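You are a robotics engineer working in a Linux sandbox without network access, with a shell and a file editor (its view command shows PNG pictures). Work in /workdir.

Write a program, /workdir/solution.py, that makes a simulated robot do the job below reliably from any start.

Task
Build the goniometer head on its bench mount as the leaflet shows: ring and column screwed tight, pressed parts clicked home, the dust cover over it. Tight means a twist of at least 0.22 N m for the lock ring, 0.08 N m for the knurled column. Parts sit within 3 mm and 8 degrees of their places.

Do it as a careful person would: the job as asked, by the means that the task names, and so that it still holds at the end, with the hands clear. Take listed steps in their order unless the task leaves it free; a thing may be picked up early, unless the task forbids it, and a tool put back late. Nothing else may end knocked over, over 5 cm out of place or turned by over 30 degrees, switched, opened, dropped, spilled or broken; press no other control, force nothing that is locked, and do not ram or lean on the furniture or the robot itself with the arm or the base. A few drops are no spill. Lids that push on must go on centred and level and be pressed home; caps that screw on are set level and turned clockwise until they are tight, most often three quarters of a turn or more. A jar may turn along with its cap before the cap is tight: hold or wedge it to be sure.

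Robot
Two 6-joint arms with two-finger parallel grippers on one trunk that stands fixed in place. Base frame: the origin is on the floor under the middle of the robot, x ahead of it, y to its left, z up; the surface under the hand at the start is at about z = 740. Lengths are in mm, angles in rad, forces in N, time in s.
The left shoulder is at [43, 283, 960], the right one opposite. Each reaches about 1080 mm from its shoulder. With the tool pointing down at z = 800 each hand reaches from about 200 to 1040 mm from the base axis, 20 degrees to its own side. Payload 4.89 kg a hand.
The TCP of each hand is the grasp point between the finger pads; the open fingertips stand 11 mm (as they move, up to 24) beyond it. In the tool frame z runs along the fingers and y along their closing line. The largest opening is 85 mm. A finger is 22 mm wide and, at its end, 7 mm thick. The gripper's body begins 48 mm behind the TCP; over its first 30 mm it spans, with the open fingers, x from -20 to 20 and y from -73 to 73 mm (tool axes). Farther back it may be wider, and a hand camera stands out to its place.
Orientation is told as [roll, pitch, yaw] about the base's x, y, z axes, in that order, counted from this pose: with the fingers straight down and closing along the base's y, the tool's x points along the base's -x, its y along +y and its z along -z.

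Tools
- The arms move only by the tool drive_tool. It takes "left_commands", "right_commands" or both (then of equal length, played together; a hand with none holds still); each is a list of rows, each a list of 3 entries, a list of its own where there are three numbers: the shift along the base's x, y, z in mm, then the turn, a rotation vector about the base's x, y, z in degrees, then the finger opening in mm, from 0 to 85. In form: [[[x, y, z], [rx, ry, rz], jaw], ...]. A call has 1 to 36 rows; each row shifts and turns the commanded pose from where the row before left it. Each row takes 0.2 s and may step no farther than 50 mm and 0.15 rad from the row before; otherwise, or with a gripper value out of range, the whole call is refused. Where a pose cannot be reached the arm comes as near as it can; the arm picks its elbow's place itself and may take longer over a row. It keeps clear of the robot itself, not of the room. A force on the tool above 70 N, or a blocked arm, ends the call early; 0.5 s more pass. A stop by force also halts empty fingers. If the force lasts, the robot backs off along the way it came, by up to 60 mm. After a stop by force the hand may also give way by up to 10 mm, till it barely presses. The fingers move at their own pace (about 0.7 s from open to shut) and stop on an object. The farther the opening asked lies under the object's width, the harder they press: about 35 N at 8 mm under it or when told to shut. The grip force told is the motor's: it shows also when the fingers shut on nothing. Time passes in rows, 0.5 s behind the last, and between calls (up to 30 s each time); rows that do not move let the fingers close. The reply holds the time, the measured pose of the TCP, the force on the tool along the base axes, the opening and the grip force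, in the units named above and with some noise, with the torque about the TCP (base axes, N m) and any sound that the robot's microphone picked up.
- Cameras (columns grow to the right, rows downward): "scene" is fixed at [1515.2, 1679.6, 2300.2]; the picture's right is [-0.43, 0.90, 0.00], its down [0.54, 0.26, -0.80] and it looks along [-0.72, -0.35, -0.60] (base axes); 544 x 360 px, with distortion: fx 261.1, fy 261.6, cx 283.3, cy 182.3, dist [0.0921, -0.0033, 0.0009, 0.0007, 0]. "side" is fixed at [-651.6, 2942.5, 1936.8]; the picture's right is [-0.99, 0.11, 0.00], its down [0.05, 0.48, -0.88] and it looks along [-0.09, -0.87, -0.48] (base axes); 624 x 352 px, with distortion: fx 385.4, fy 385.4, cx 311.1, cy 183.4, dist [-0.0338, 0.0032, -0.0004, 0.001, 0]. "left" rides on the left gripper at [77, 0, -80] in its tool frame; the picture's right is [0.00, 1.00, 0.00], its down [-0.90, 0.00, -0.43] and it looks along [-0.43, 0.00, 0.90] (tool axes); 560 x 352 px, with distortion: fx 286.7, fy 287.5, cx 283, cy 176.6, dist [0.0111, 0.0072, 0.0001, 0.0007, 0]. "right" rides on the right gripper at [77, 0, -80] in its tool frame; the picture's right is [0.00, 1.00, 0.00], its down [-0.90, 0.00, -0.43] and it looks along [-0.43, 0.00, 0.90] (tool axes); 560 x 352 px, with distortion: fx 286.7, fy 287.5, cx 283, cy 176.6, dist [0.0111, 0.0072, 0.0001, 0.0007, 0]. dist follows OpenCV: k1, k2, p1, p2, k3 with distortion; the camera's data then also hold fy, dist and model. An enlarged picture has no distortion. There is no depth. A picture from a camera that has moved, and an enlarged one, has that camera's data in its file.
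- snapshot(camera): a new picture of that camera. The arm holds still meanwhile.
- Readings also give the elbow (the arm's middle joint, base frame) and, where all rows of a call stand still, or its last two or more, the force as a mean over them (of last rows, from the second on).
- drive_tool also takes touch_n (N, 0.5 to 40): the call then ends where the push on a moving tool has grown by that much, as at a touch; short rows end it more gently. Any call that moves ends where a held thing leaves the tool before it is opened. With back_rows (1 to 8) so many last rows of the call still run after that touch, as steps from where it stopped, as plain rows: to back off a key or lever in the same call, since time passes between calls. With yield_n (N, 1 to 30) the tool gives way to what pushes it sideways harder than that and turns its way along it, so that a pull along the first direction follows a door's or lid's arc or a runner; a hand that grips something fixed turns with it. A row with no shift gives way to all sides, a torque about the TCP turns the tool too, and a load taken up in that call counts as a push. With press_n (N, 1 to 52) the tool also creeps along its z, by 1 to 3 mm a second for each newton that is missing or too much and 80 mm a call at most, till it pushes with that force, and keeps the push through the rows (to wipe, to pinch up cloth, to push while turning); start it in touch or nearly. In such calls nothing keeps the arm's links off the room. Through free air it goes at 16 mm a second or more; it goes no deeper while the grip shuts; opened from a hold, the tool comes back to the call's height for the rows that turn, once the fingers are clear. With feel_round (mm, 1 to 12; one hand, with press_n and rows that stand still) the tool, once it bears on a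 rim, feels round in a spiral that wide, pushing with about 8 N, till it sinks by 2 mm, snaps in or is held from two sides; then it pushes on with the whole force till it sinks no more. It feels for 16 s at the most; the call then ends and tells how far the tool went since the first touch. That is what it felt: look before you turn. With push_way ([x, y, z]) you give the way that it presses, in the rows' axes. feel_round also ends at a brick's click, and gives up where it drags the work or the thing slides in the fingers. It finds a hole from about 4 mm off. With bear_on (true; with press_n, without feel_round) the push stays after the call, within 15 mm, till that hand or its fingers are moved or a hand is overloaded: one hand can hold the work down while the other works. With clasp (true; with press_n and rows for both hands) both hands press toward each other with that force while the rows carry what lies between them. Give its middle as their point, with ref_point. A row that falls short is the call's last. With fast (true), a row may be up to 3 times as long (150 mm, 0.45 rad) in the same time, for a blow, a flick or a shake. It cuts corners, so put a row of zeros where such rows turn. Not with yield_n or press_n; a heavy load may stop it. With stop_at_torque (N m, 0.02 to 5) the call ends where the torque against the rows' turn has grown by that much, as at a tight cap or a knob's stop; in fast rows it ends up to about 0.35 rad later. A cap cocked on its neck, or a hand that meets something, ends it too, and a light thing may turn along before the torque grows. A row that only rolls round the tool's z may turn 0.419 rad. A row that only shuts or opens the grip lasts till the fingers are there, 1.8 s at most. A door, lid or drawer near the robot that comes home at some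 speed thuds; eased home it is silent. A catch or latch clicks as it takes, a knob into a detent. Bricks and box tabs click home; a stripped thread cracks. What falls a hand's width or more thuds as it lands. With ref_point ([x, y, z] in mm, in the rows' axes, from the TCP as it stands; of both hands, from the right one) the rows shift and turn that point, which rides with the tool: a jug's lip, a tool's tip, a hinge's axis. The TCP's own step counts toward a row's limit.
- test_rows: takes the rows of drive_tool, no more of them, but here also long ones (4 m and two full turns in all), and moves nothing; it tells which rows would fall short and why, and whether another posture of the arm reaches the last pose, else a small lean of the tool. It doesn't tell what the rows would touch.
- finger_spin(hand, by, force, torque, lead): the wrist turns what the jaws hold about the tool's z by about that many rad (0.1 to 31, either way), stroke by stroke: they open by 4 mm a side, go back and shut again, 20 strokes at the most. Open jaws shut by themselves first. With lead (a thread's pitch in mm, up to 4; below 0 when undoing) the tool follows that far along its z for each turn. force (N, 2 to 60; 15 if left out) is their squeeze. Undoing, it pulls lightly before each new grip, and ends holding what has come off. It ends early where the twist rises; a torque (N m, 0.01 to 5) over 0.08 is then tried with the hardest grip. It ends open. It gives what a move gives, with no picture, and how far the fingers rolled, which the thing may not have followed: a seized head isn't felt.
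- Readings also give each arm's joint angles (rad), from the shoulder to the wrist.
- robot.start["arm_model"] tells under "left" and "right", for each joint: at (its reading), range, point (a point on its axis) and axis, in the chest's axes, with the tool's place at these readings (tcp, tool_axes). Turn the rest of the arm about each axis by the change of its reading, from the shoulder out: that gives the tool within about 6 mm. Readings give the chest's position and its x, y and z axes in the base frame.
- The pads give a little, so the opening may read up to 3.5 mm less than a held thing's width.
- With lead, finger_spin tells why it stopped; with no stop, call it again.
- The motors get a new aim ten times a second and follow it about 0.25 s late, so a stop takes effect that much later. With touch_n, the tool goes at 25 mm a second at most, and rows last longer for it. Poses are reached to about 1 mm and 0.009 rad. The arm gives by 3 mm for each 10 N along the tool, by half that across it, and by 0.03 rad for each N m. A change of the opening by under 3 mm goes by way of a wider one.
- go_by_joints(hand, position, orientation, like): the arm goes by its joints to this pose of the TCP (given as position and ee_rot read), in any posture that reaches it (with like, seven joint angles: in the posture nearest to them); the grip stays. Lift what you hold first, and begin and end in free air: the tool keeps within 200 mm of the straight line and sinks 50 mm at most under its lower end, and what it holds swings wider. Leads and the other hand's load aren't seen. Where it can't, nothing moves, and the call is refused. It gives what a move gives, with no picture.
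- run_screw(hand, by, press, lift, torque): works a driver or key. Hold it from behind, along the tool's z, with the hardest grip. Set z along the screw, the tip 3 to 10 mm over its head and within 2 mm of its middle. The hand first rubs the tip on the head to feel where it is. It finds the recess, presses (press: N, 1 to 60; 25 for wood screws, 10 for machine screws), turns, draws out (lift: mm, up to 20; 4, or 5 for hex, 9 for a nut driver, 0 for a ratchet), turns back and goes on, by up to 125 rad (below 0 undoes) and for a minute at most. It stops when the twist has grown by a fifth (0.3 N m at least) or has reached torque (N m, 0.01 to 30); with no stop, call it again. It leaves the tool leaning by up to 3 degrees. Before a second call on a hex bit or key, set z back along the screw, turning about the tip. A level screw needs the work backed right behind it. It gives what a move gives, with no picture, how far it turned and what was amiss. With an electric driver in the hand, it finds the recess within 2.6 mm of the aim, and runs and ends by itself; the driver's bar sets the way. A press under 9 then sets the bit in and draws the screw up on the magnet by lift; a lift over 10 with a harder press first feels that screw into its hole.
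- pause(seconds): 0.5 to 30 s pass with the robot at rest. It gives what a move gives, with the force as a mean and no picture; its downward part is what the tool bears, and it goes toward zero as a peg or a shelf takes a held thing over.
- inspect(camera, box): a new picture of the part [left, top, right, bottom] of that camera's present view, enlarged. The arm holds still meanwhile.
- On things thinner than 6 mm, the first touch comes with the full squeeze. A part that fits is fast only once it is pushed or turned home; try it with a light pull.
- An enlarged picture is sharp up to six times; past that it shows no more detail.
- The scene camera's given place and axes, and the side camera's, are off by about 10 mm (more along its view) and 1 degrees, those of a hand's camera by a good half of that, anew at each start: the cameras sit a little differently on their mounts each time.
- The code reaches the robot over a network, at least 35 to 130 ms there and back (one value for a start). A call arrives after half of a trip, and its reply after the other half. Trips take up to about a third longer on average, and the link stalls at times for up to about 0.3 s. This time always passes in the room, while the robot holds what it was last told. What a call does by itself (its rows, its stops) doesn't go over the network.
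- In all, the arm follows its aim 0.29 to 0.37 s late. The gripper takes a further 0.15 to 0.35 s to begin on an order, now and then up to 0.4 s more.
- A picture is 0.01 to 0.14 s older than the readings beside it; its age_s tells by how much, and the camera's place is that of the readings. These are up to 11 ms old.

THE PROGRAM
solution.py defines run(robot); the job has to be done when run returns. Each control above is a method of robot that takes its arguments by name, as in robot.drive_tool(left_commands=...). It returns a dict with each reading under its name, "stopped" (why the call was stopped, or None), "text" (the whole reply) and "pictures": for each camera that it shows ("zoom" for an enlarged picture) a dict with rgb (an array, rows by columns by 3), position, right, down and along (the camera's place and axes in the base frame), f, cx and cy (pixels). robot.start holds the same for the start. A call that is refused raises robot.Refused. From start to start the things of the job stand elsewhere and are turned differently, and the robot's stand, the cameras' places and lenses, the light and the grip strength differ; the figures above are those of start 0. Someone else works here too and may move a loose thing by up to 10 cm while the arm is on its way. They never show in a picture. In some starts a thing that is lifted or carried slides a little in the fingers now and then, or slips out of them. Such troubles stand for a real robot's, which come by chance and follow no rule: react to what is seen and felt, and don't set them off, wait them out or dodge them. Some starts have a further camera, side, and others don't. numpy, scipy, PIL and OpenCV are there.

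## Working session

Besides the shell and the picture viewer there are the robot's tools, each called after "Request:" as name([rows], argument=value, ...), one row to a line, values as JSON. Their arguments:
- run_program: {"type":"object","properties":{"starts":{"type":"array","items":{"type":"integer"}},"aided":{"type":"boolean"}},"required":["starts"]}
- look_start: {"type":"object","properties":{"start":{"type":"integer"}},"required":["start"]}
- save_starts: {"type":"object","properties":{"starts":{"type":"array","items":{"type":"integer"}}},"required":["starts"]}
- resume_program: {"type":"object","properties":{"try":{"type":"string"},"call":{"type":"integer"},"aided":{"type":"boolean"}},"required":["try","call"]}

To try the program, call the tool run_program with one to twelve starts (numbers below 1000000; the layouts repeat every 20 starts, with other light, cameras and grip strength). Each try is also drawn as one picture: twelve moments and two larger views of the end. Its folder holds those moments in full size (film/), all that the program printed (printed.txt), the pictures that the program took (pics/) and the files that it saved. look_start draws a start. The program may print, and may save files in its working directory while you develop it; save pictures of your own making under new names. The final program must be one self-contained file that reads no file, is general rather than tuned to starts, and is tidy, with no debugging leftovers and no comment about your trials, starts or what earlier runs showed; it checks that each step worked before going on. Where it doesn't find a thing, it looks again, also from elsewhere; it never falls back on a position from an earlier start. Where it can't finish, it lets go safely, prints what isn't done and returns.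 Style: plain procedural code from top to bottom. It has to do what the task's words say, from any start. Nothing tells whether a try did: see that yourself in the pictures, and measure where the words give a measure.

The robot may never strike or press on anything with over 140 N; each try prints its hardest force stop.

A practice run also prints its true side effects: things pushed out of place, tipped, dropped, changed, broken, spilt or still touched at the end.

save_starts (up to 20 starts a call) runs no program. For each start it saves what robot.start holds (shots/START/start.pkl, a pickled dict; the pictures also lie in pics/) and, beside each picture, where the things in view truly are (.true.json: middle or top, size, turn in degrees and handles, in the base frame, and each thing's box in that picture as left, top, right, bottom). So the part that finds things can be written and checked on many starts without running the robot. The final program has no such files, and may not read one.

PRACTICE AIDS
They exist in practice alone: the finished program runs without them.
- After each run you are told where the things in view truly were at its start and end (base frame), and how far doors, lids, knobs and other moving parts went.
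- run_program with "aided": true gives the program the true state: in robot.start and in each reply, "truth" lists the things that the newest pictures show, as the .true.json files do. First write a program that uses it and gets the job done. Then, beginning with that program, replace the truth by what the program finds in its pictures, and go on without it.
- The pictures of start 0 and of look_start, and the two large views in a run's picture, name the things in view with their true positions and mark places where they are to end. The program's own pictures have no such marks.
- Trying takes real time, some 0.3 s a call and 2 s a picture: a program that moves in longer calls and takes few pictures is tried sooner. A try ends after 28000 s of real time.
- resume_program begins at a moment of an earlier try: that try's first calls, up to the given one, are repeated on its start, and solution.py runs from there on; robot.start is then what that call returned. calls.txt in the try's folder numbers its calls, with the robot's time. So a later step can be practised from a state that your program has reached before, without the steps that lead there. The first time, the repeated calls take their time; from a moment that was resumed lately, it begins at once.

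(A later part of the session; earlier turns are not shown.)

View /workdir/v/a.png

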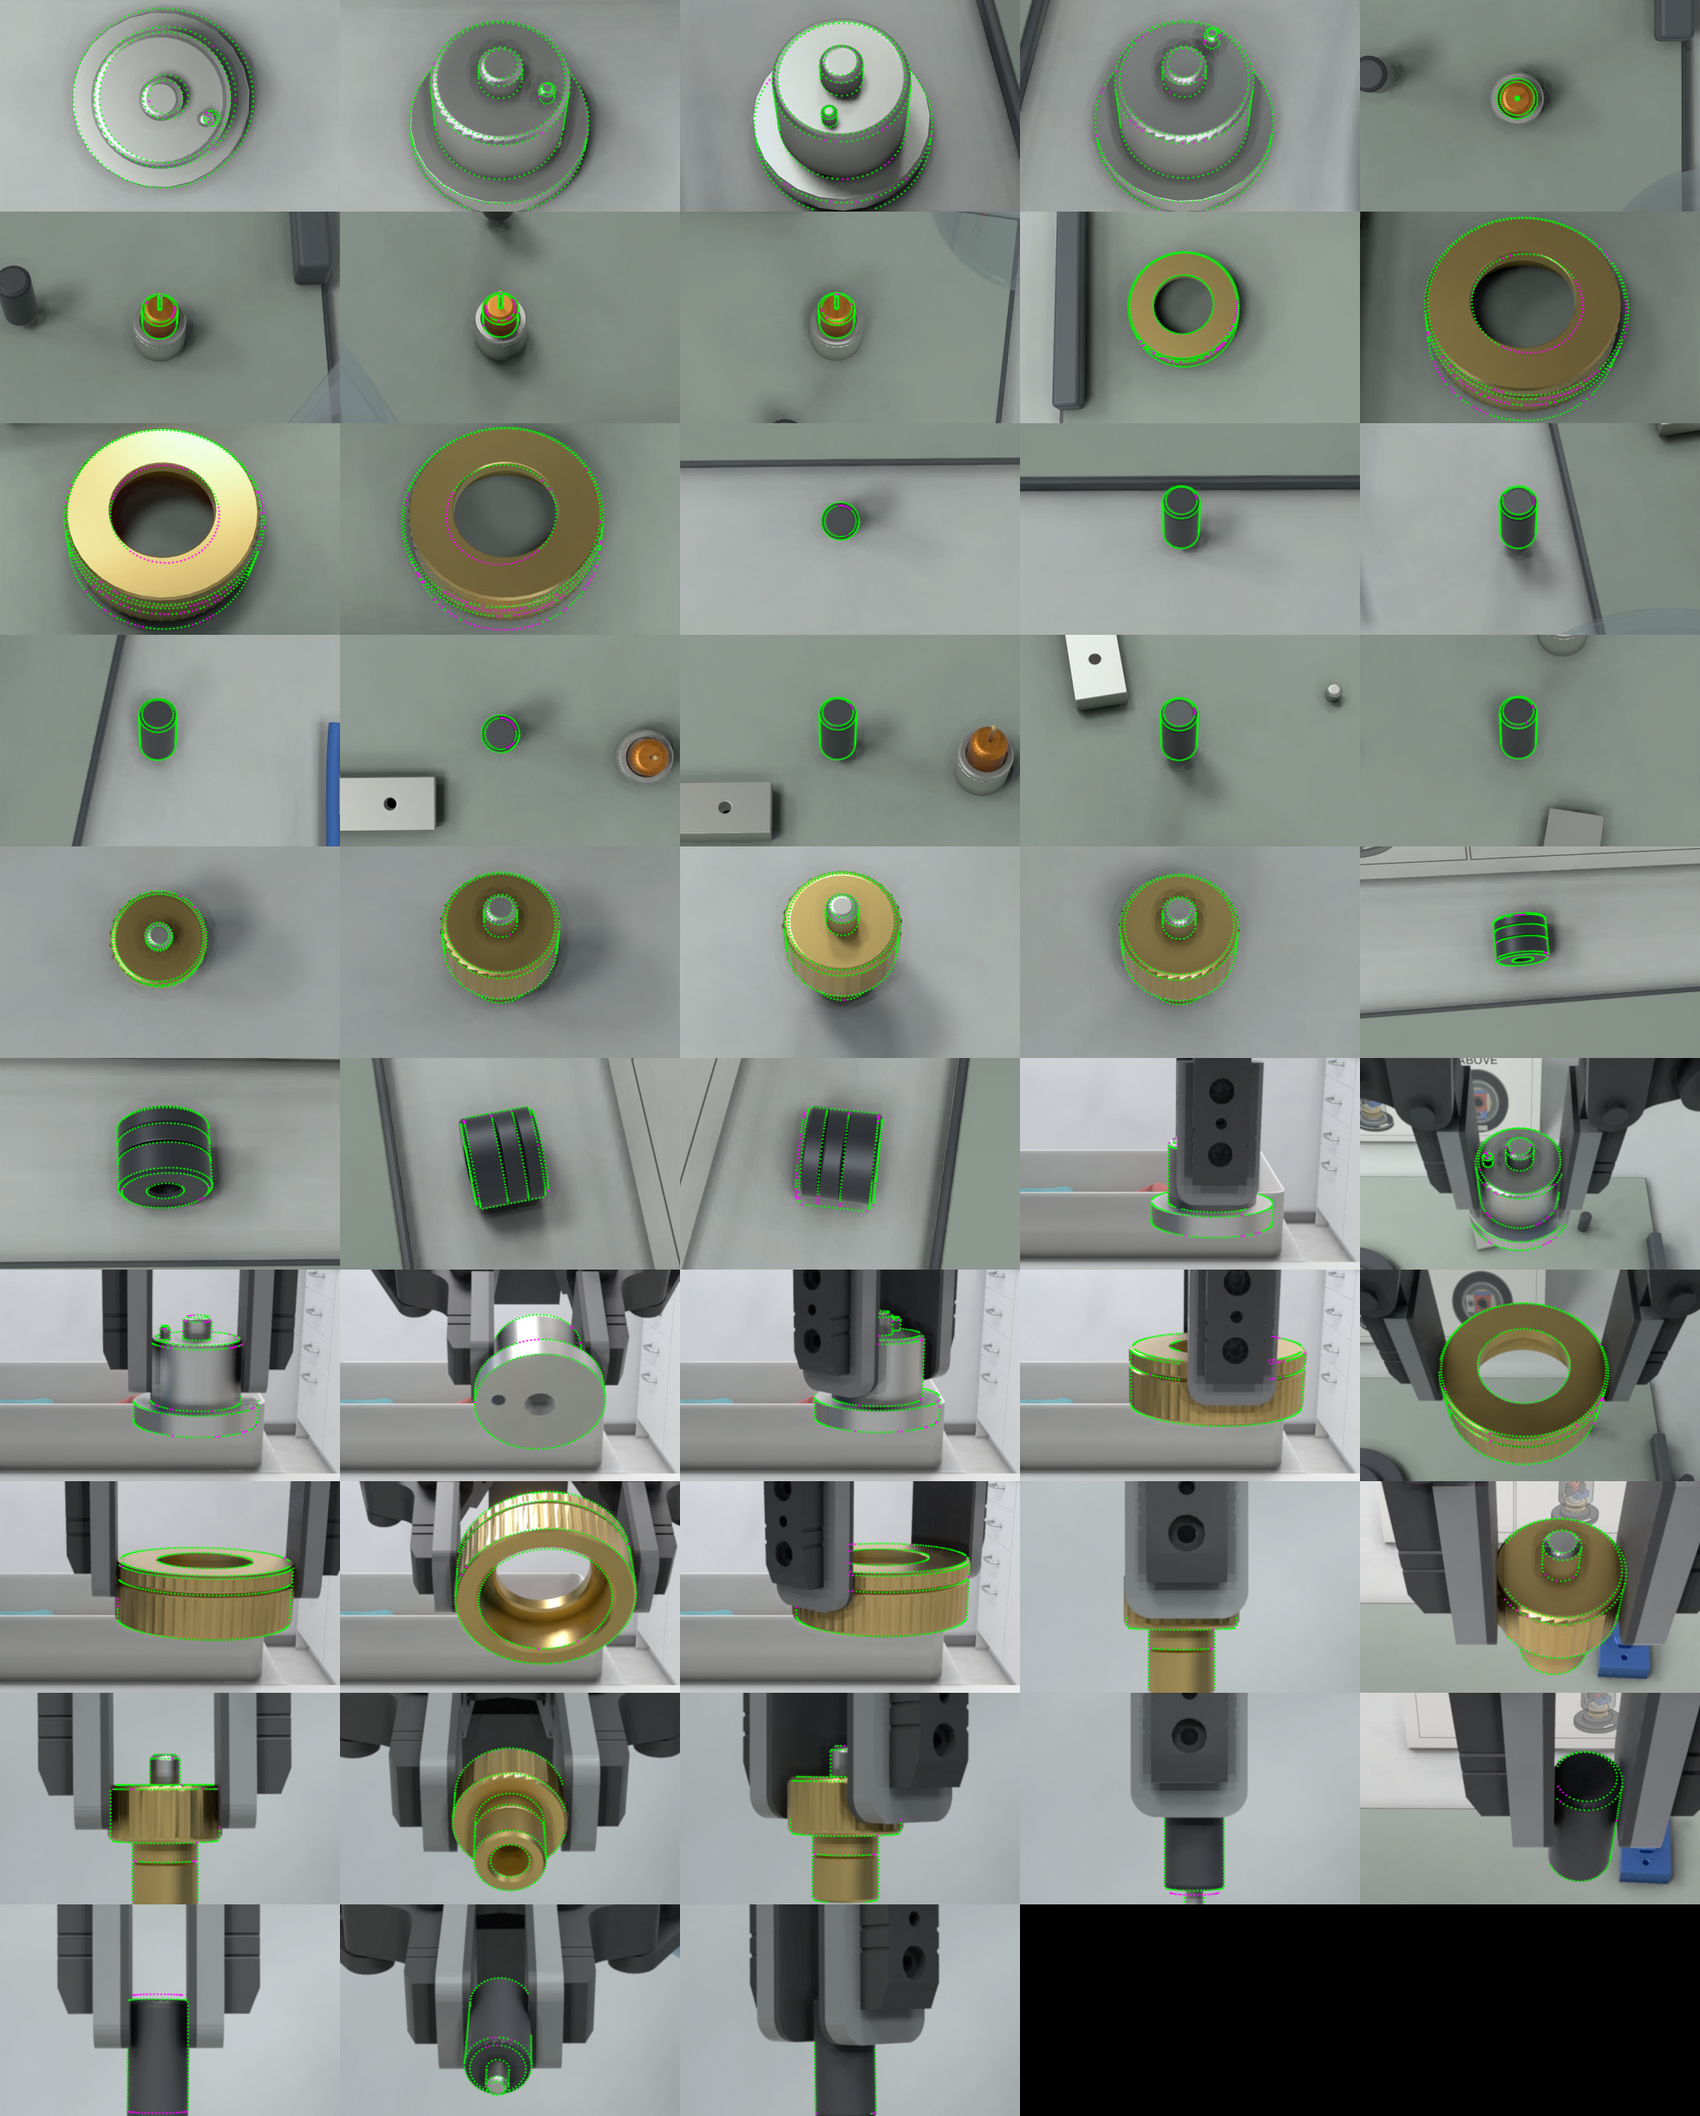

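```bash
cd /workdir && ls && cat lib1.py && cat vis.py
```

```text
cal0.py
cal1.py
cal2.py
dims.py
lib0.py
lib1.py
models.py
mont.py
pics
runs
shots
solution.py
start0
v
vis.py
import numpy as np, cv2, math, pickle, time
from scipy.spatial.transform import Rotation as Rot
np.set_printoptions(precision=2,suppress=True,linewidth=200)
R0 = np.diag([-1.0, 1.0, -1.0])
S = {}; AIM={}; JAW={'left':85,'right':85}; LOG=[]
inv=np.linalg.inv
def frame(p=(0,0,0), R=None, yaw=0.0):
    T = np.eye(4); T[:3,3] = p
    T[:3,:3] = Rot.from_euler('z', yaw, degrees=True).as_matrix() if R is None else R
    return T
def put(T, P): return np.asarray(P) @ T[:3,:3].T + T[:3,3]
def tool(p,yaw=0,pitch=0,roll=0): return frame(p,Rot.from_euler('xyz',[roll,pitch,yaw],degrees=True).as_matrix()@R0)
CAM=frame((77,0,-80),np.array([[0,1,0],[-0.9028,0,-0.43],[-0.43,0,0.9028]]).T)
def upd(r):
    S.update({k: v for k, v in r.items() if k not in ('pictures',)})
    return r
def pose(h): return frame(S[h+'_position'], Rot.from_euler('xyz', S[h+'_ee_rot']).as_matrix()@R0)
def begin(robot):
    S['robot']=robot; upd(robot.start)
    for h in JAW: AIM[h]=pose(h); JAW[h]=S[h+'_opening'] if S[h+'_opening']<85 else 85
def drive(h,rows,**kw):
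    return upd(S['robot'].drive_tool(**{h+'_commands': [[list(map(float,a)),list(map(float,b)),float(c)] for a,b,c in rows]}, **kw))
Z=[0,0,0]
def move(h, T, jaw=None, step=45, settle=0, **kw):
    if jaw is not None: JAW[h]=jaw
    d=T[:3,3]-AIM[h][:3,3]; rv=Rot.from_matrix(T[:3,:3]@AIM[h][:3,:3].T).as_rotvec()
    n = max(1, int(math.ceil(max(np.linalg.norm(d)/step, np.linalg.norm(rv)/0.14))))
    rows = [[d/n, np.degrees(rv/n), JAW[h]]]*n+[[Z,Z,JAW[h]]]*settle
    while rows:
        r = drive(h,rows[:36],**kw); rows = rows[36:]
        if r['stopped']: break
    AIM[h]=T.copy()
    if r['stopped'] or np.linalg.norm(pose(h)[:3,3]-T[:3,3])>4 or 'press_n' in kw or 'yield_n' in kw:
        print('  short',h,r['stopped'],pose(h)[:3,3],T[:3,3]); AIM[h]=pose(h)
    return r
def shift(h,d,**kw): return move(h,frame(d)@AIM[h],**kw)
def grip(h,jaw):
    JAW[h]=jaw; return drive(h,[[Z,Z,jaw]])
def aim(P, yaw, pitch, dist):
    T=tool(Z,yaw,pitch); T[:3,3]=np.array(P,float)-put(T@CAM,[0,0,dist]); return T
def zoom(h, P, w=94, tag=''):
    q=put(inv(pose(h)@CAM),P); u,v=q[:2]/q[2]*287+[283,176]; hh=w*350/560
    u=np.clip(u,w/2,560-w/2); v=np.clip(v,hh/2,352-hh/2)
    r = upd(S['robot'].inspect(camera=h, box=[int(u-w/2), int(v-hh/2), int(u+w/2), int(v+hh/2)]))
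    LOG.append(dict(tag=tag,hand=h,pic=r['pictures']['zoom'],left=pose('left'),right=pose('right'),joints=S[h+'_joint angles'],open=(S['left_opening'],S['right_opening'])))
    return r['pictures']['zoom']
def show(tag,h):
    print(tag,h,S['clock'],S[h+'_position'],S[h+'_ee_rot'],'F',S[h+'_contact_force'],'M',S[h+'_moment'],'op',S[h+'_opening'],S[h+'_grip_force'],'|',' '.join(l for l in S['text'].split('\n') if not l.startswith(('left_','right_','clock','chest','left joints','right joints'))))
def save(): pickle.dump(LOG,open('log.pkl','wb'))
import numpy as np, cv2, json, glob, math
from scipy.spatial import ConvexHull
from scipy.spatial.transform import Rotation as Rot
np.set_printoptions(precision=2,suppress=True,linewidth=200)

def frame(p=(0,0,0), R=None, yaw=0.0):
    T = np.eye(4); T[:3,3] = p
    T[:3,:3] = Rot.from_euler('z', yaw, degrees=True).as_matrix() if R is None else R
    return T
def twist(v): return frame(v[:3], Rot.from_rotvec(v[3:]).as_matrix())
def put(T, P): return np.asarray(P) @ T[:3,:3].T + T[:3,3]
inv = np.linalg.inv

def load(f, D=np.eye(4)):
    j = json.load(open(f[:-4]+'.json')); rgb = cv2.imread(f)[:,:,::-1].copy()
    R = Rot.from_matrix(np.array([j['right'], j['down'], j['along']]).T).as_matrix()
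    return dict(rgb=rgb, given=frame(j['position'], R), T=frame(j['position'], R)@D, f=j['f'], c=np.array([j['cx']-0.5, j['cy']-0.5]))
def project(view, P):
    q = put(inv(view['T']), P)
    return view['c'] + view['f']*q[...,:2]/q[...,2:]
def rays(view, uv):
    uv=np.asarray(uv,float)
    d=np.concatenate([(uv-view['c'])/view['f'], np.ones(uv.shape[:-1]+(1,))],-1)
    return d@view['T'][:3,:3].T
def on_plane(view, uv, z):
    d=rays(view,uv); o=view['T'][:3,3]
    return o+d*((z-o[2])/d[...,2:])
def rectify(view, T, z, half, scale=12):
    n=int(2*half*scale); g=(np.arange(n)+0.5)/scale-half
    X,Y=np.meshgrid(g,-g); uv=project(view,put(T,np.dstack([X,Y,0*X+z]))).astype(np.float32)
    return cv2.remap(view['rgb'],uv[...,0],uv[...,1],cv2.INTER_CUBIC)
def gradients(view):
    if 'gx' not in view:
        g = cv2.GaussianBlur(view['rgb'].astype(np.float32),(0,0),0.8)
        level = 8*(cv2.GaussianBlur(g,(0,0),6)+20)
        view['gx']=cv2.Sobel(g,-1,1,0)/level; view['gy']=cv2.Sobel(g,-1,0,1)/level
    return view['gx'],view['gy']
def search(view, uv, n, reach):
    gx,gy=gradients(view)
    k=np.arange(-math.ceil(reach)-1,math.ceil(reach)+2)
    t=np.c_[-n[:,1],n[:,0]]
    a=0;b=0
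    for s in (-2,0,2):
        m=(uv[:,None]+k[None,:,None]*n[:,None]+s*t[:,None]).astype(np.float32)
        X=cv2.remap(gx,m[...,0],m[...,1],cv2.INTER_LINEAR); Y=cv2.remap(gy,m[...,0],m[...,1],cv2.INTER_LINEAR)
        a=a+(X*n[:,None,:1]+Y*n[:,None,1:])/3; b=b+(X*t[:,None,:1]+Y*t[:,None,1:])/3
    s=np.maximum(np.linalg.norm(a,axis=2)-np.linalg.norm(b,axis=2),0)
    peak=(s[:,1:-1]>=s[:,:-2])&(s[:,1:-1]>s[:,2:])
    w=np.sqrt(s[:,1:-1])*peak*np.exp(-0.5*(k[1:-1]/(0.8*reach))**2)
    i=w.argmax(1)+1; r=np.arange(len(uv))
    l,m,h=s[r,i-1],s[r,i],s[r,i+1]
    return k[i]+np.clip(0.5*(l-h)/np.minimum(l-2*m+h,-1e-9),-.5,.5), m*(w.max(1)>0)
def mkview(pic, D=np.eye(4)):
    R = Rot.from_matrix(np.array([pic['right'], pic['down'], pic['along']]).T).as_matrix()
    G=frame(pic['position'], R)
    return dict(rgb=pic['rgb'], given=G, T=G@D, f=pic['f'], c=np.array([pic['cx']-0.5, pic['cy']-0.5]))
def ortho(view, T, box, scale=14, gamma=0.7, grid=5):
    """rectify onto the plane z=0 of T with a mm grid; box = x0,x1,y0,y1"""
    x0,x1,y0,y1=box
    X,Y=np.meshgrid(x0+(np.arange(int((x1-x0)*scale))+0.5)/scale, y1-(np.arange(int((y1-y0)*scale))+0.5)/scale)
    uv=project(view,put(T,np.dstack([X,Y,0*X]))).astype(np.float32)
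    m=cv2.remap(view['rgb'],uv[...,0],uv[...,1],cv2.INTER_CUBIC)[:,:,::-1]
    m=(255*(m/255.)**gamma).astype(np.uint8).copy(); o=m.copy()
    for k in range(int(math.ceil(x0/grid))*grid,int(x1)+1,grid):
        u=int((k-x0)*scale); cv2.line(o,(u,0),(u,9999),(0,0,255),1); cv2.putText(m,str(k),(u+1,10),0,0.35,(255,0,0),1); cv2.putText(o,str(k),(u+1,10),0,0.35,(255,0,0),1)
    for k in range(int(math.ceil(y0/grid))*grid,int(y1)+1,grid):
        u=int((y1-k)*scale); cv2.line(o,(0,u),(9999,u),(0,0,255),1); cv2.putText(m,str(k),(1,u-1),0,0.35,(255,0,0),1); cv2.putText(o,str(k),(1,u-1),0,0.35,(255,0,0),1)
    return cv2.addWeighted(m,0.65,o,0.35,0)

def lathe(*profile, x=0.0, y=0.0): return ('round', np.array(profile,float), np.array([x,y,0.0]))
def hull(pts): return ('flat', np.array(pts,float), None)
def box(x0,x1,y0,y1,z0,z1): return hull([(x,y,z) for x in (x0,x1) for y in (y0,y1) for z in (z0,z1)])
def circle(r,z,x=0.0,y=0.0): return ('mark', np.array([(r,z)],float), np.array([x,y,0.0]))
def line(a,b): return ('line', np.array([a,b],float), None)
def build(*pieces, step=1.0):
    P,D,G,hulls,cones,names=[],[],[],[],[],[]
    def add_line(a,b):
        n=max(2,int(np.linalg.norm(b-a)/step)); s=(np.arange(n)+0.5)/n
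        P.append(a+s[:,None]*(b-a)); D.append(np.tile((b-a)/np.linalg.norm(b-a),(n,1))); G.append(np.full(n,len(names))); names.append(('L',a,b))
    for kind,data,at in pieces:
        if kind in ('round','mark'):
            for r,z in data:
                n=max(16,int(2*np.pi*r/step)); a=np.arange(n)*2*np.pi/n
                P.append(at+np.c_[r*np.cos(a),r*np.sin(a),0*a+z]); D.append(np.c_[-np.sin(a),np.cos(a),0*a]); G.append(np.full(n,len(names))); names.append(('C',at,r,z))
            a=np.arange(24)*np.pi/12
            for (r0,z0),(r1,z1) in zip(data,data[1:]):
                if z1>z0:
                    cones.append((at,r0,z0,r1,z1))
                    eq=ConvexHull(np.vstack([at+np.c_[r*np.cos(a),r*np.sin(a),0*a+z] for r,z in ((r0,z0),(r1,z1))])).equations
                    hulls.append(np.unique(eq.round(5),axis=0))
        elif kind=='line': add_line(*data)
        else:
            h=ConvexHull(data); hulls.append(np.unique(h.equations.round(5),axis=0))
            for i,(tri,near) in enumerate(zip(h.simplices,h.neighbors)):
                for k,j in enumerate(near):
                    if j>i and h.equations[i,:3]@h.equations[j,:3]<0.995: add_line(*data[np.delete(tri,k)])
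    return dict(P=np.vstack(P),D=np.vstack(D),G=np.concatenate(G),hulls=hulls,cones=cones,names=names,step=step)
def hidden(hulls,P,eye,shrink=0.03):
    out=np.zeros(len(P),bool); d=eye-P
    for eq in hulls:
        a=P@eq[:,:3].T+eq[:,3]+shrink; b=d@eq[:,:3].T
        t=-a/np.where(np.abs(b)<1e-9,1e-9,b)
        out|=np.where(b<0,t,0).max(1).clip(0)<np.where(b>=0,t,1).min(1)
    return out
def outline(model,eye):
    P,D,G=[model['P']],[model['D']],[model['G']]
    for i,(at,r0,z0,r1,z1) in enumerate(model['cones']):
        e=eye-at; c=(r0+(r1-r0)/(z1-z0)*(e[2]-z0))/max(np.hypot(e[0],e[1]),1e-6)
        if abs(c)<0.9 and z1-z0>1.5:
            n=max(2,int((z1-z0)/model['step'])); s=((np.arange(n)+0.5)/n)[:,None]
            for a in np.arctan2(e[1],e[0])+np.array([-1,1])*np.arccos(c):
                p,q=at+[r0*np.cos(a),r0*np.sin(a),z0],at+[r1*np.cos(a),r1*np.sin(a),z1]
                P.append(p+s*(q-p)); D.append(np.tile((q-p)/np.linalg.norm(q-p),(n,1))); G.append(np.full(n,1000+i))
    P,D,G=np.vstack(P),np.vstack(D),np.concatenate(G)
    ok=~hidden(model['hulls'],P,eye)
    return P[ok],D[ok],G[ok]
def measure(model,T,view,reach):
    """edge offsets (mm) with the world direction that each one measures"""
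    eye=view['T'][:3,3]
    P,D,G=outline(model,put(inv(T),eye)); W=put(T,P); D=D@T[:3,:3].T
    uv=project(view,W); h,w=view['rgb'].shape[:2]
    N=np.cross(D,W-eye); size=np.linalg.norm(N,axis=1); dist=np.linalg.norm(W-eye,axis=1)
    ok=(uv>3).all(1)&(uv<(w-4,h-4)).all(1)&(size>0.25*dist)
    for hulls,B in view.get('blockers',()): ok&=~hidden(hulls,put(inv(B),W),put(inv(B),eye))
    W,uv,G,N=W[ok],uv[ok],G[ok],N[ok]/size[ok,None]
    if len(W)<5: return np.zeros((0,3)),np.zeros((0,3)),np.zeros(0),np.zeros(0),np.zeros(0,int)
    n=(N@view['T'][:3,:3])[:,:2]; k=np.linalg.norm(n,axis=1); n=n/k[:,None]
    mm=put(inv(view['T']),W)[:,2]/view['f']*k
    off,s=search(view,uv,n,max(1.5,reach/np.median(mm)))
    return W,N,off*mm,s,G
def fit(model,T,views,reaches=(3,2,1.2,0.8,0.5,0.35,0.35),slack=(20,20,20,1,1,1),centre=None):
    T0=T.copy(); stiff=0.3/np.array(slack,float)
    for reach in reaches:
        W,N,e,s,G=(np.concatenate(a) for a in zip(*[measure(model,T,v,reach) for v in views]))
        if len(W)<10: return T,0.0
        c=put(T,model['P'].mean(0)); J=np.c_[N,np.cross(W-c,N)]
        gone=np.r_[c-put(T0,model['P'].mean(0)),Rot.from_matrix(T[:3,:3]@T0[:3,:3].T).as_rotvec()]
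        x=np.zeros(6)
        for k in range(5):
            w=np.minimum(s/0.03,1)/(1+((e-J@x)/(reach*(0.6 if k==0 else 0.3)))**2)
            x=np.linalg.solve(J.T@(J*w[:,None])+np.diag(stiff**2),J.T@(w*e)-stiff**2*gone)
        T=frame(c)@twist(x)@frame(-c)@T
    return T,float(np.mean(np.minimum(s/0.03,1)*np.exp(-0.5*((e-J@x)/(0.5*reach))**2)))
def draw(model,T,view,k=2,gamma=0.7,flip=True):
    m=cv2.resize((255*(view['rgb'][:,:,::-1]/255.)**gamma).astype(np.uint8),None,fx=k,fy=k,interpolation=cv2.INTER_CUBIC)
    W,N,e,s,G=measure(model,T,view,0.35)
    for (u,v),g in zip(project(view,W),s):
        cv2.circle(m,(int((u+0.5)*k*16-8),int((v+0.5)*k*16-8)),16,(0,255,0) if g>0.015 else (255,0,255),-1,cv2.LINE_AA,4)
    return m[::-1,::-1].copy() if flip else m
def report(model,pairs,reach=0.6):
    acc={}
    for T,view in pairs:
        W,N,e,s,G=measure(model,T,view,reach); P=put(inv(T),W); N=N@T[:3,:3]
        for g in np.unique(G):
            k=G==g; acc.setdefault(g,[]).append(np.c_[P[k],N[k],e[k],s[k]])
    for g in sorted(acc):
        A=np.vstack(acc[g]); P,N,e,s=A[:,:3],A[:,3:6],A[:,6],A[:,7]
        nm=model['names'][g] if g<1000 else ('S',)+model['cones'][g-1000]
        if nm[0]=='L': J=N
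        else:
            r=P-nm[1]; r[:,2]=0; r/=np.linalg.norm(r,axis=1)[:,None]; J=np.c_[(N*r).sum(1),N[:,2]]
        x=np.zeros(J.shape[1])
        for k in range(8):
            w=np.minimum(s/0.03,1)/(1+((e-J@x)/0.12)**2)
            x=np.linalg.solve(J.T@(J*w[:,None])+0.2*np.eye(len(x)),J.T@(w*e))
        if len(e)>12: print(' ',*nm,'n',len(e),'s %.3f'%np.median(s),'good %.2f'%w.mean(),'d',x)
def response(view, mm, dist):
    """edge strength for 12 directions on a copy with mm per pixel at that distance"""
    k=round(min(1.0,dist/view['f']/mm),2)
    if ('resp',k) not in view:
        small=dict(rgb=cv2.resize(view['rgb'],None,fx=k,fy=k,interpolation=cv2.INTER_AREA))
        gx,gy=gradients(small); out=[]
        for a in np.arange(12)*np.pi/12:
            s=np.linalg.norm(gx*np.cos(a)+gy*np.sin(a),axis=2)-1.5*np.linalg.norm(gy*np.cos(a)-gx*np.sin(a),axis=2)
            s=np.maximum(s-0.004,0); s=(s/(s+0.03)).astype(np.float32)
            out.append(cv2.GaussianBlur(s,(0,0),0.8)-0.7*cv2.GaussianBlur(s,(0,0),5))
        view['resp',k]=np.array(out)
    return view['resp',k],k
def locate(model,poses,view,radius,keep=3,mm=0.5):
    eye=view['T'][:3,3]; found=[]
    c0=put(poses[0],model['P'].mean(0)); dist=put(inv(view['T']),c0)[2]
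    R,k=response(view,mm,dist); r=int(radius*view['f']*k/dist)+1
    pad=r+2; R=np.pad(R,((0,0),(pad,pad),(pad,pad)))
    for T in poses:
        P,D,G=outline(model,put(inv(T),eye)); W=put(T,P); D=D@T[:3,:3].T
        pick=np.linspace(0,len(W)-1,min(len(W),220)).astype(int); W,D=W[pick],D[pick]
        for hulls,B in view.get('blockers',()):
            ok=~hidden(hulls,put(inv(B),W),put(inv(B),eye)); W,D=W[ok],D[ok]
        n=np.cross(D,W-eye)@view['T'][:3,:3]
        b=np.round(np.arctan2(n[:,1],n[:,0])*12/np.pi).astype(int)%12
        uv=np.round((project(view,W)+0.5)*k-0.5).astype(int)+pad
        total=np.zeros((2*r+1,2*r+1),np.float32)
        for (u,v),j in zip(uv,b):
            if r<=u<R.shape[2]-r and r<=v<R.shape[1]-r: total+=R[j,v-r:v+r+1,u-r:u+r+1]
        v,u=np.unravel_index(total.argmax(),total.shape)
        c=put(T,model['P'].mean(0))
        found.append((total[v,u]/max(len(W),1),frame(on_plane(view,project(view,c)+np.array([u-r,v-r])/k,c[2])-c)@T))
    return sorted(found,key=lambda f:-f[0])[:keep]
```

```bash
cd /workdir && cat models.py && cat dims.py && cat mont.py && cat solution.py && ls runs
```

```text
from vis import *
def turn(pieces):
    out=[]
    for kind,data,at in pieces:
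        if kind in ('flat','line'): out.append((kind,np.c_[data[:,1],-data[:,0],data[:,2]],at))
        else: out.append((kind,data,np.array([at[1],-at[0],0])))
    return out
def bed(z):
    rail=hull([(x,s*w,z+h) for s in (-1,1) for x,w,h in ((15,5,0),(15,7.5,5),(-10,5,0),(-10,7.5,5),(-15,3,0),(-15,4.5,3))])
    return [box(15,20,-15,15,z,z+7),rail,circle(2.1,z,x=-21.5)]
def feet(a,b):
    return [hull([(x,s*y,z) for x in (-15,15) for y,z in ((5.2,0),(7.8,5.2),(w,0),(w,5.2))]) for s,w in ((1,a),(-1,b))]
M={}
M['mount']=build(lathe((55,0),(55,11.2),(54.2,12),(35.2,12),(35.2,18.4),(34,20),(17.9,20),(17.9,31.6),(4,32),(4,37),(3,38)),lathe((1.4,32),(1.4,35),(0.9,35.6),x=12))
M['base']=build(lathe((18,0),(18,6),(13,6),(13,23),(12,24),(4,24),(4,29),(3,30)),lathe((1.4,24),(1.4,27),(0.9,27.6),x=9.3))
M['ring']=build(lathe((25,0),(25,16.3),(24.3,17)),circle(13.6,17),circle(25,12),circle(18.5,0))
M['rail']=build(*turn([box(-30,20,-15,15,0,7)]+bed(7)),circle(1.8,7,x=9.3),circle(4.2,0),circle(1.8,0,x=9.3),circle(2.1,0,y=21.5))
M['lower']=build(box(-30,20,-15,15,5.2,12),*bed(12),*turn(feet(20,30)))
M['upper']=build(box(-15,15,-15,15,5.2,12),*feet(15,15),lathe((2.9,12),(2.9,19.3),(2.2,20)))
M['pin']=build(lathe((1.4,0),(2,0.7),(2,6),(5,6),(6,7),(6,29),(5,30)),step=0.7)
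M['column']=build(lathe((6.5,0),(6.5,13),(10.8,13),(10.8,23.2),(10,24),(3,24),(3,29.2),(2.2,30)),circle(3.5,0),circle(6.5,9),step=0.7)
M['cup']=build(lathe((8.3,0),(9,0.7),(9,13.3),(8.3,14)),circle(9,6),circle(9,10),circle(6.5,14),circle(3.6,0),step=0.7)
M['sample']=build(lathe((5.3,0),(6,0.7),(6,11),(5,12),(0.5,12),(0.5,21)),step=0.7)
from models import *
import pickle,sys
from scipy.optimize import least_squares
fs=sorted(glob.glob('runs/004_start0/pics/*zoom.png'))
V=[load(f) for f in fs]
tr=[('base',(526,31,740),156),('lower',(779-4.9,134-1,748),102),('upper',(718,73,748),125),('sample',(620,-280,760),0),('ring',(681,221,748),0),('rail',(806+4.5,199-2.1,748),-25),('pin',(541,-237,740),0),('pin',(628,-232,748),0),('column',(861,-354,740),0),('cup',(840,-2,749),0),('mount',(670,-30,748),-90)]
out=[]
for i,(n,p,y) in enumerate(tr):
    T0=frame(p,yaw=y+90)
    if n=='cup': T0=frame((840,-2,749),yaw=3)@frame(R=Rot.from_euler('y',90,degrees=True).as_matrix())@frame((0,0,-7))
    for v in V[4*i:4*i+4]:
        s,T=locate(M[n],[T0],v,10)[0]
        T,s=fit(M[n],T,[v],(1.5,1,.7,.5,.35,.35),slack=(20,20,20,.03,.03,.03))
        out.append((n,T,v,s))
L=pickle.load(open('runs/007_start8/log.pkl','rb'))
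def tip(w): return np.interp(w,[0,12,20,30,40,50,60,85],[23.9,24.3,24.1,23.5,22.3,20.7,18.8,10.8])
from lib1 import R0
for i,(n,h,w,dz,yaw,dx) in enumerate([('base','left',28,9,97,0),('ring','left',50,8,0,0),('lower','left',30,1.5,0,5),('upper','left',30,2.5,0,0),('rail','right',30,2.5,90,5),('column','right',22,16,0,0),(None,)*6,('pin','right',12,20.5,0,0)]):
    if n is None: continue
    for l in L[5*i:5*i+5]:
        v=mkview(l['pic']); o=l['open'][0 if h=='left' else 1]; t=tip(o)
        v['blockers']=[(build(*[box(-11,11,s*o/2,s*(o/2+7),t-38,t) for s in (-1,1)],*[box(-8,8,s*o/2,s*(o/2+13),t-60,t-7) for s in (-1,1)])['hulls'],l[h])]
        T0=l[h]@frame((0,0,t+dz),R0)@frame((dx,0,0),yaw=yaw)
        best=None
        c=put(T0,M[n]['P'].mean(0)); R=v['T'][:3,:3]
        # search in the picture's plane
        v2=dict(v); B=inv(frame(c,R@np.diag([1,-1,-1]))); v2['T']=B@v['T']; v2['blockers']=[(v['blockers'][0][0],B@l[h])]
        s,T=locate(M[n],[B@T0],v2,9)[0]; T=inv(B)@T
        v['blockers']=[(v['blockers'][0][0],frame(T[:3,3]-T0[:3,3])@l[h])]
        T,s=fit(M[n],T,[v],(2,1.5,1,.7,.5,.35,.35),slack=(20,20,20,.1,.1,.1))
        out.append((n,T,v,s))
for n in sys.argv[1:]:
    o=[a for a in out if a[0]==n]
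    print(n,np.array([a[3] for a in o]))
    report(M[n],[(a[1],a[2]) for a in o if a[3]>0.3],0.7)
from mont import mont
mont([draw(M[a[0]],a[1],a[2],k=1) for a in out if a[0] in sys.argv[1:]],'v/a.png',cols=5,scale=0.7)
import cv2, numpy as np, glob, sys
def mont(fs, out, cols=3, flip=False, scale=1.0, label=True, gamma=1.0):
    ims=[]
    for f in fs:
        m=cv2.imread(f) if isinstance(f,str) else f
        if gamma!=1: m=(255*(m/255.)**gamma).astype(np.uint8)
        if flip: m=m[::-1,::-1].copy()
        m=cv2.resize(m,(int(560*scale),int(350*scale)),interpolation=cv2.INTER_AREA if scale<1 else cv2.INTER_CUBIC)
        if label and isinstance(f,str): cv2.putText(m,f.split('/')[-1][:-4][:28],(3,14),0,0.45,(0,0,255),1)
        ims.append(m)
    while len(ims)%cols: ims.append(np.zeros_like(ims[0]))
    cv2.imwrite(out,np.vstack([np.hstack(ims[i:i+cols]) for i in range(0,len(ims),cols)]))
if __name__=='__main__':
    fs=sorted(glob.glob(sys.argv[1]))
    a,b=int(sys.argv[2]),int(sys.argv[3])
    kw=eval('dict(%s)'%(sys.argv[5] if len(sys.argv)>5 else ''))
    mont(fs[a:b],sys.argv[4],**kw)
import numpy as np, cv2, math, pickle, time
from scipy.spatial.transform import Rotation as Rot
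np.set_printoptions(precision=2,suppress=True,linewidth=200)
R0 = np.diag([-1.0, 1.0, -1.0])
S = {}; AIM={}; JAW={'left':85,'right':85}; LOG=[]
inv=np.linalg.inv
def frame(p=(0,0,0), R=None, yaw=0.0):
    T = np.eye(4); T[:3,3] = p
    T[:3,:3] = Rot.from_euler('z', yaw, degrees=True).as_matrix() if R is None else R
    return T
def put(T, P): return np.asarray(P) @ T[:3,:3].T + T[:3,3]
def tool(p,yaw=0,pitch=0,roll=0): return frame(p,Rot.from_euler('xyz',[roll,pitch,yaw],degrees=True).as_matrix()@R0)
CAM=frame((77,0,-80),np.array([[0,1,0],[-0.9028,0,-0.43],[-0.43,0,0.9028]]).T)
def upd(r):
    S.update({k: v for k, v in r.items() if k not in ('pictures',)})
    return r
def pose(h): return frame(S[h+'_position'], Rot.from_euler('xyz', S[h+'_ee_rot']).as_matrix()@R0)
def begin(robot):
    S['robot']=robot; upd(robot.start)
    for h in JAW: AIM[h]=pose(h); JAW[h]=S[h+'_opening'] if S[h+'_opening']<85 else 85
def drive(h,rows,**kw):
    return upd(S['robot'].drive_tool(**{h+'_commands': [[list(map(float,a)),list(map(float,b)),float(c)] for a,b,c in rows]}, **kw))
Z=[0,0,0]
def move(h, T, jaw=None, step=45, settle=0, **kw):
    if jaw is not None: JAW[h]=jaw
    d=T[:3,3]-AIM[h][:3,3]; rv=Rot.from_matrix(T[:3,:3]@AIM[h][:3,:3].T).as_rotvec()
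    n = max(1, int(math.ceil(max(np.linalg.norm(d)/step, np.linalg.norm(rv)/0.14))))
    rows = [[d/n, np.degrees(rv/n), JAW[h]]]*n+[[Z,Z,JAW[h]]]*settle
    while rows:
        r = drive(h,rows[:36],**kw); rows = rows[36:]
        if r['stopped']: break
    AIM[h]=T.copy()
    if r['stopped'] or np.linalg.norm(pose(h)[:3,3]-T[:3,3])>4 or 'press_n' in kw or 'yield_n' in kw:
        print('  short',h,r['stopped'],pose(h)[:3,3],T[:3,3]); AIM[h]=pose(h)
    return r
def shift(h,d,**kw): return move(h,frame(d)@AIM[h],**kw)
def grip(h,jaw):
    JAW[h]=jaw; return drive(h,[[Z,Z,jaw]])
def aim(P, yaw, pitch, dist):
    T=tool(Z,yaw,pitch); T[:3,3]=np.array(P,float)-put(T@CAM,[0,0,dist]); return T
def zoom(h, P, w=94, tag=''):
    q=put(inv(pose(h)@CAM),P); u,v=q[:2]/q[2]*287+[283,176]; hh=w*350/560
    u=np.clip(u,w/2,560-w/2); v=np.clip(v,hh/2,352-hh/2)
    r = upd(S['robot'].inspect(camera=h, box=[int(u-w/2), int(v-hh/2), int(u+w/2), int(v+hh/2)]))
    LOG.append(dict(tag=tag,hand=h,pic=r['pictures']['zoom'],left=pose('left'),right=pose('right'),joints=S[h+'_joint angles'],open=(S['left_opening'],S['right_opening'])))
    return r['pictures']['zoom']
def show(tag,h):
    print(tag,h,S['clock'],S[h+'_position'],S[h+'_ee_rot'],'F',S[h+'_contact_force'],'M',S[h+'_moment'],'op',S[h+'_opening'],S[h+'_grip_force'],'|',' '.join(l for l in S['text'].split('\n') if not l.startswith(('left_','right_','clock','chest','left joints','right joints'))))
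def save(): pickle.dump(LOG,open('log.pkl','wb'))
def tip(w): return np.interp(w,[0,12,20,30,40,50,60,85],[23.9,24.3,24.1,23.5,22.3,20.7,18.8,10.8])
def run(robot):
    begin(robot)
    things={t['name']:t for t in robot.start['truth']}
    if 'pin cup' not in things or things['pin cup']['tilt']==0 and abs(things['pin cup']['centre'][0]-508)>2:
        # calibration views
        m=np.array(things['bench mount']['centre']); m[2]=775
        for h,o,s in (('right','left',1),('left','right',-1)):
            move(o,tool((450,s*450,1100)))
            move(h,tool((m[0],m[1],1000)))
            for yaw,pitch,d in [(0,0,300),(0,0,200),(0,20,200),(0,-20,200),(45,0,200),(90,0,200),(90,-20,200),(90,0,300),(135,0,200),(90,0,160),(0,0,160),(-45,0,200),(-90,0,200),(-90,-20,200),(-90,0,300),(-135,0,200),(-90,0,160),(0,0,200),(0,-45,250)]:
                move(h,aim(m,yaw,pitch,d),settle=4); zoom(h,m,int(max(94,287*190/d)),'mount'); zoom(h,m,94,'mount6')
            move(h,aim(m,0,-61,200),settle=4); zoom(h,m,94,'side');zoom(h,m,180,'side')
            move(h,tool((450,0,1000)))
        save(); return
    G={'head base':(28,0,12),'lock ring':(50,0,5),'lower slide':(30,0,4),'upper slide':(30,0,4),'rail plate':(30,90,3),'knurled column':(22,0,16),'pin cup':(18,0,8),'stop pin':(12,0,18),'orange sample pin':(12,0,7)}
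    for h,o,s,names in (('left','right',-1,['head base','lock ring','lower slide','upper slide']),('right','left',1,['rail plate','knurled column','pin cup','stop pin','orange sample pin'])):
        P=np.array([520,s*150,1020.])
        move(h,tool((500,-s*200,1050)))
        move(o,tool((500,s*400,1080)));move(o,tool((500,s*400,1080),-90*s)); move(o,aim(P+[0,s*0,0],-90*s,-64.5,200))
        for n in names:
            t=things[n]; w,dy,dz=G[n]
            yaw=t['yaw']+90+dy if 'slide' in n or 'rail' in n else 0
            if n in('pin cup','orange sample pin'): yaw=30+0
            yaw=(yaw+90)%180-90
            z=t['foot_top_z'][0]+dz+tip(w)
            c=t['centre']
            move(h,tool((c[0],c[1],960),yaw),jaw=w+14)
            move(h,tool((c[0],c[1],z+30),yaw)); move(h,tool((c[0],c[1],z),yaw),step=8,settle=2)
            grip(h,w-8); show(n,h)
            move(h,tool((c[0],c[1],960),yaw),step=25)
            for k,(y,p) in enumerate([(0,0),(-90*s,0),(-90*s,60),(45*s,0)]):
                T=tool(Z,y,p); T[:3,3]=P-put(T,[0,0,20]); move(h,T,settle=4)
                zoom(o,P,94 if w<25 else 120,n)
                if k==0: zoom(h,P,140 if w<25 else 240,n+' own')
            move(h,tool((c[0],c[1],960),yaw)); move(h,tool((c[0],c[1],z+20),yaw)); move(h,tool((c[0],c[1],z),yaw),step=8)
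            grip(h,w+14); move(h,tool((c[0],c[1],960),yaw))
        move(o,tool((500,s*400,1080),-90*s)); move(o,tool((500,s*400,1080)))
    save()
002_start1
003_start1
004_start0
005_start11
006_start0
006_start1
006_start11
007_start16
007_start8
```

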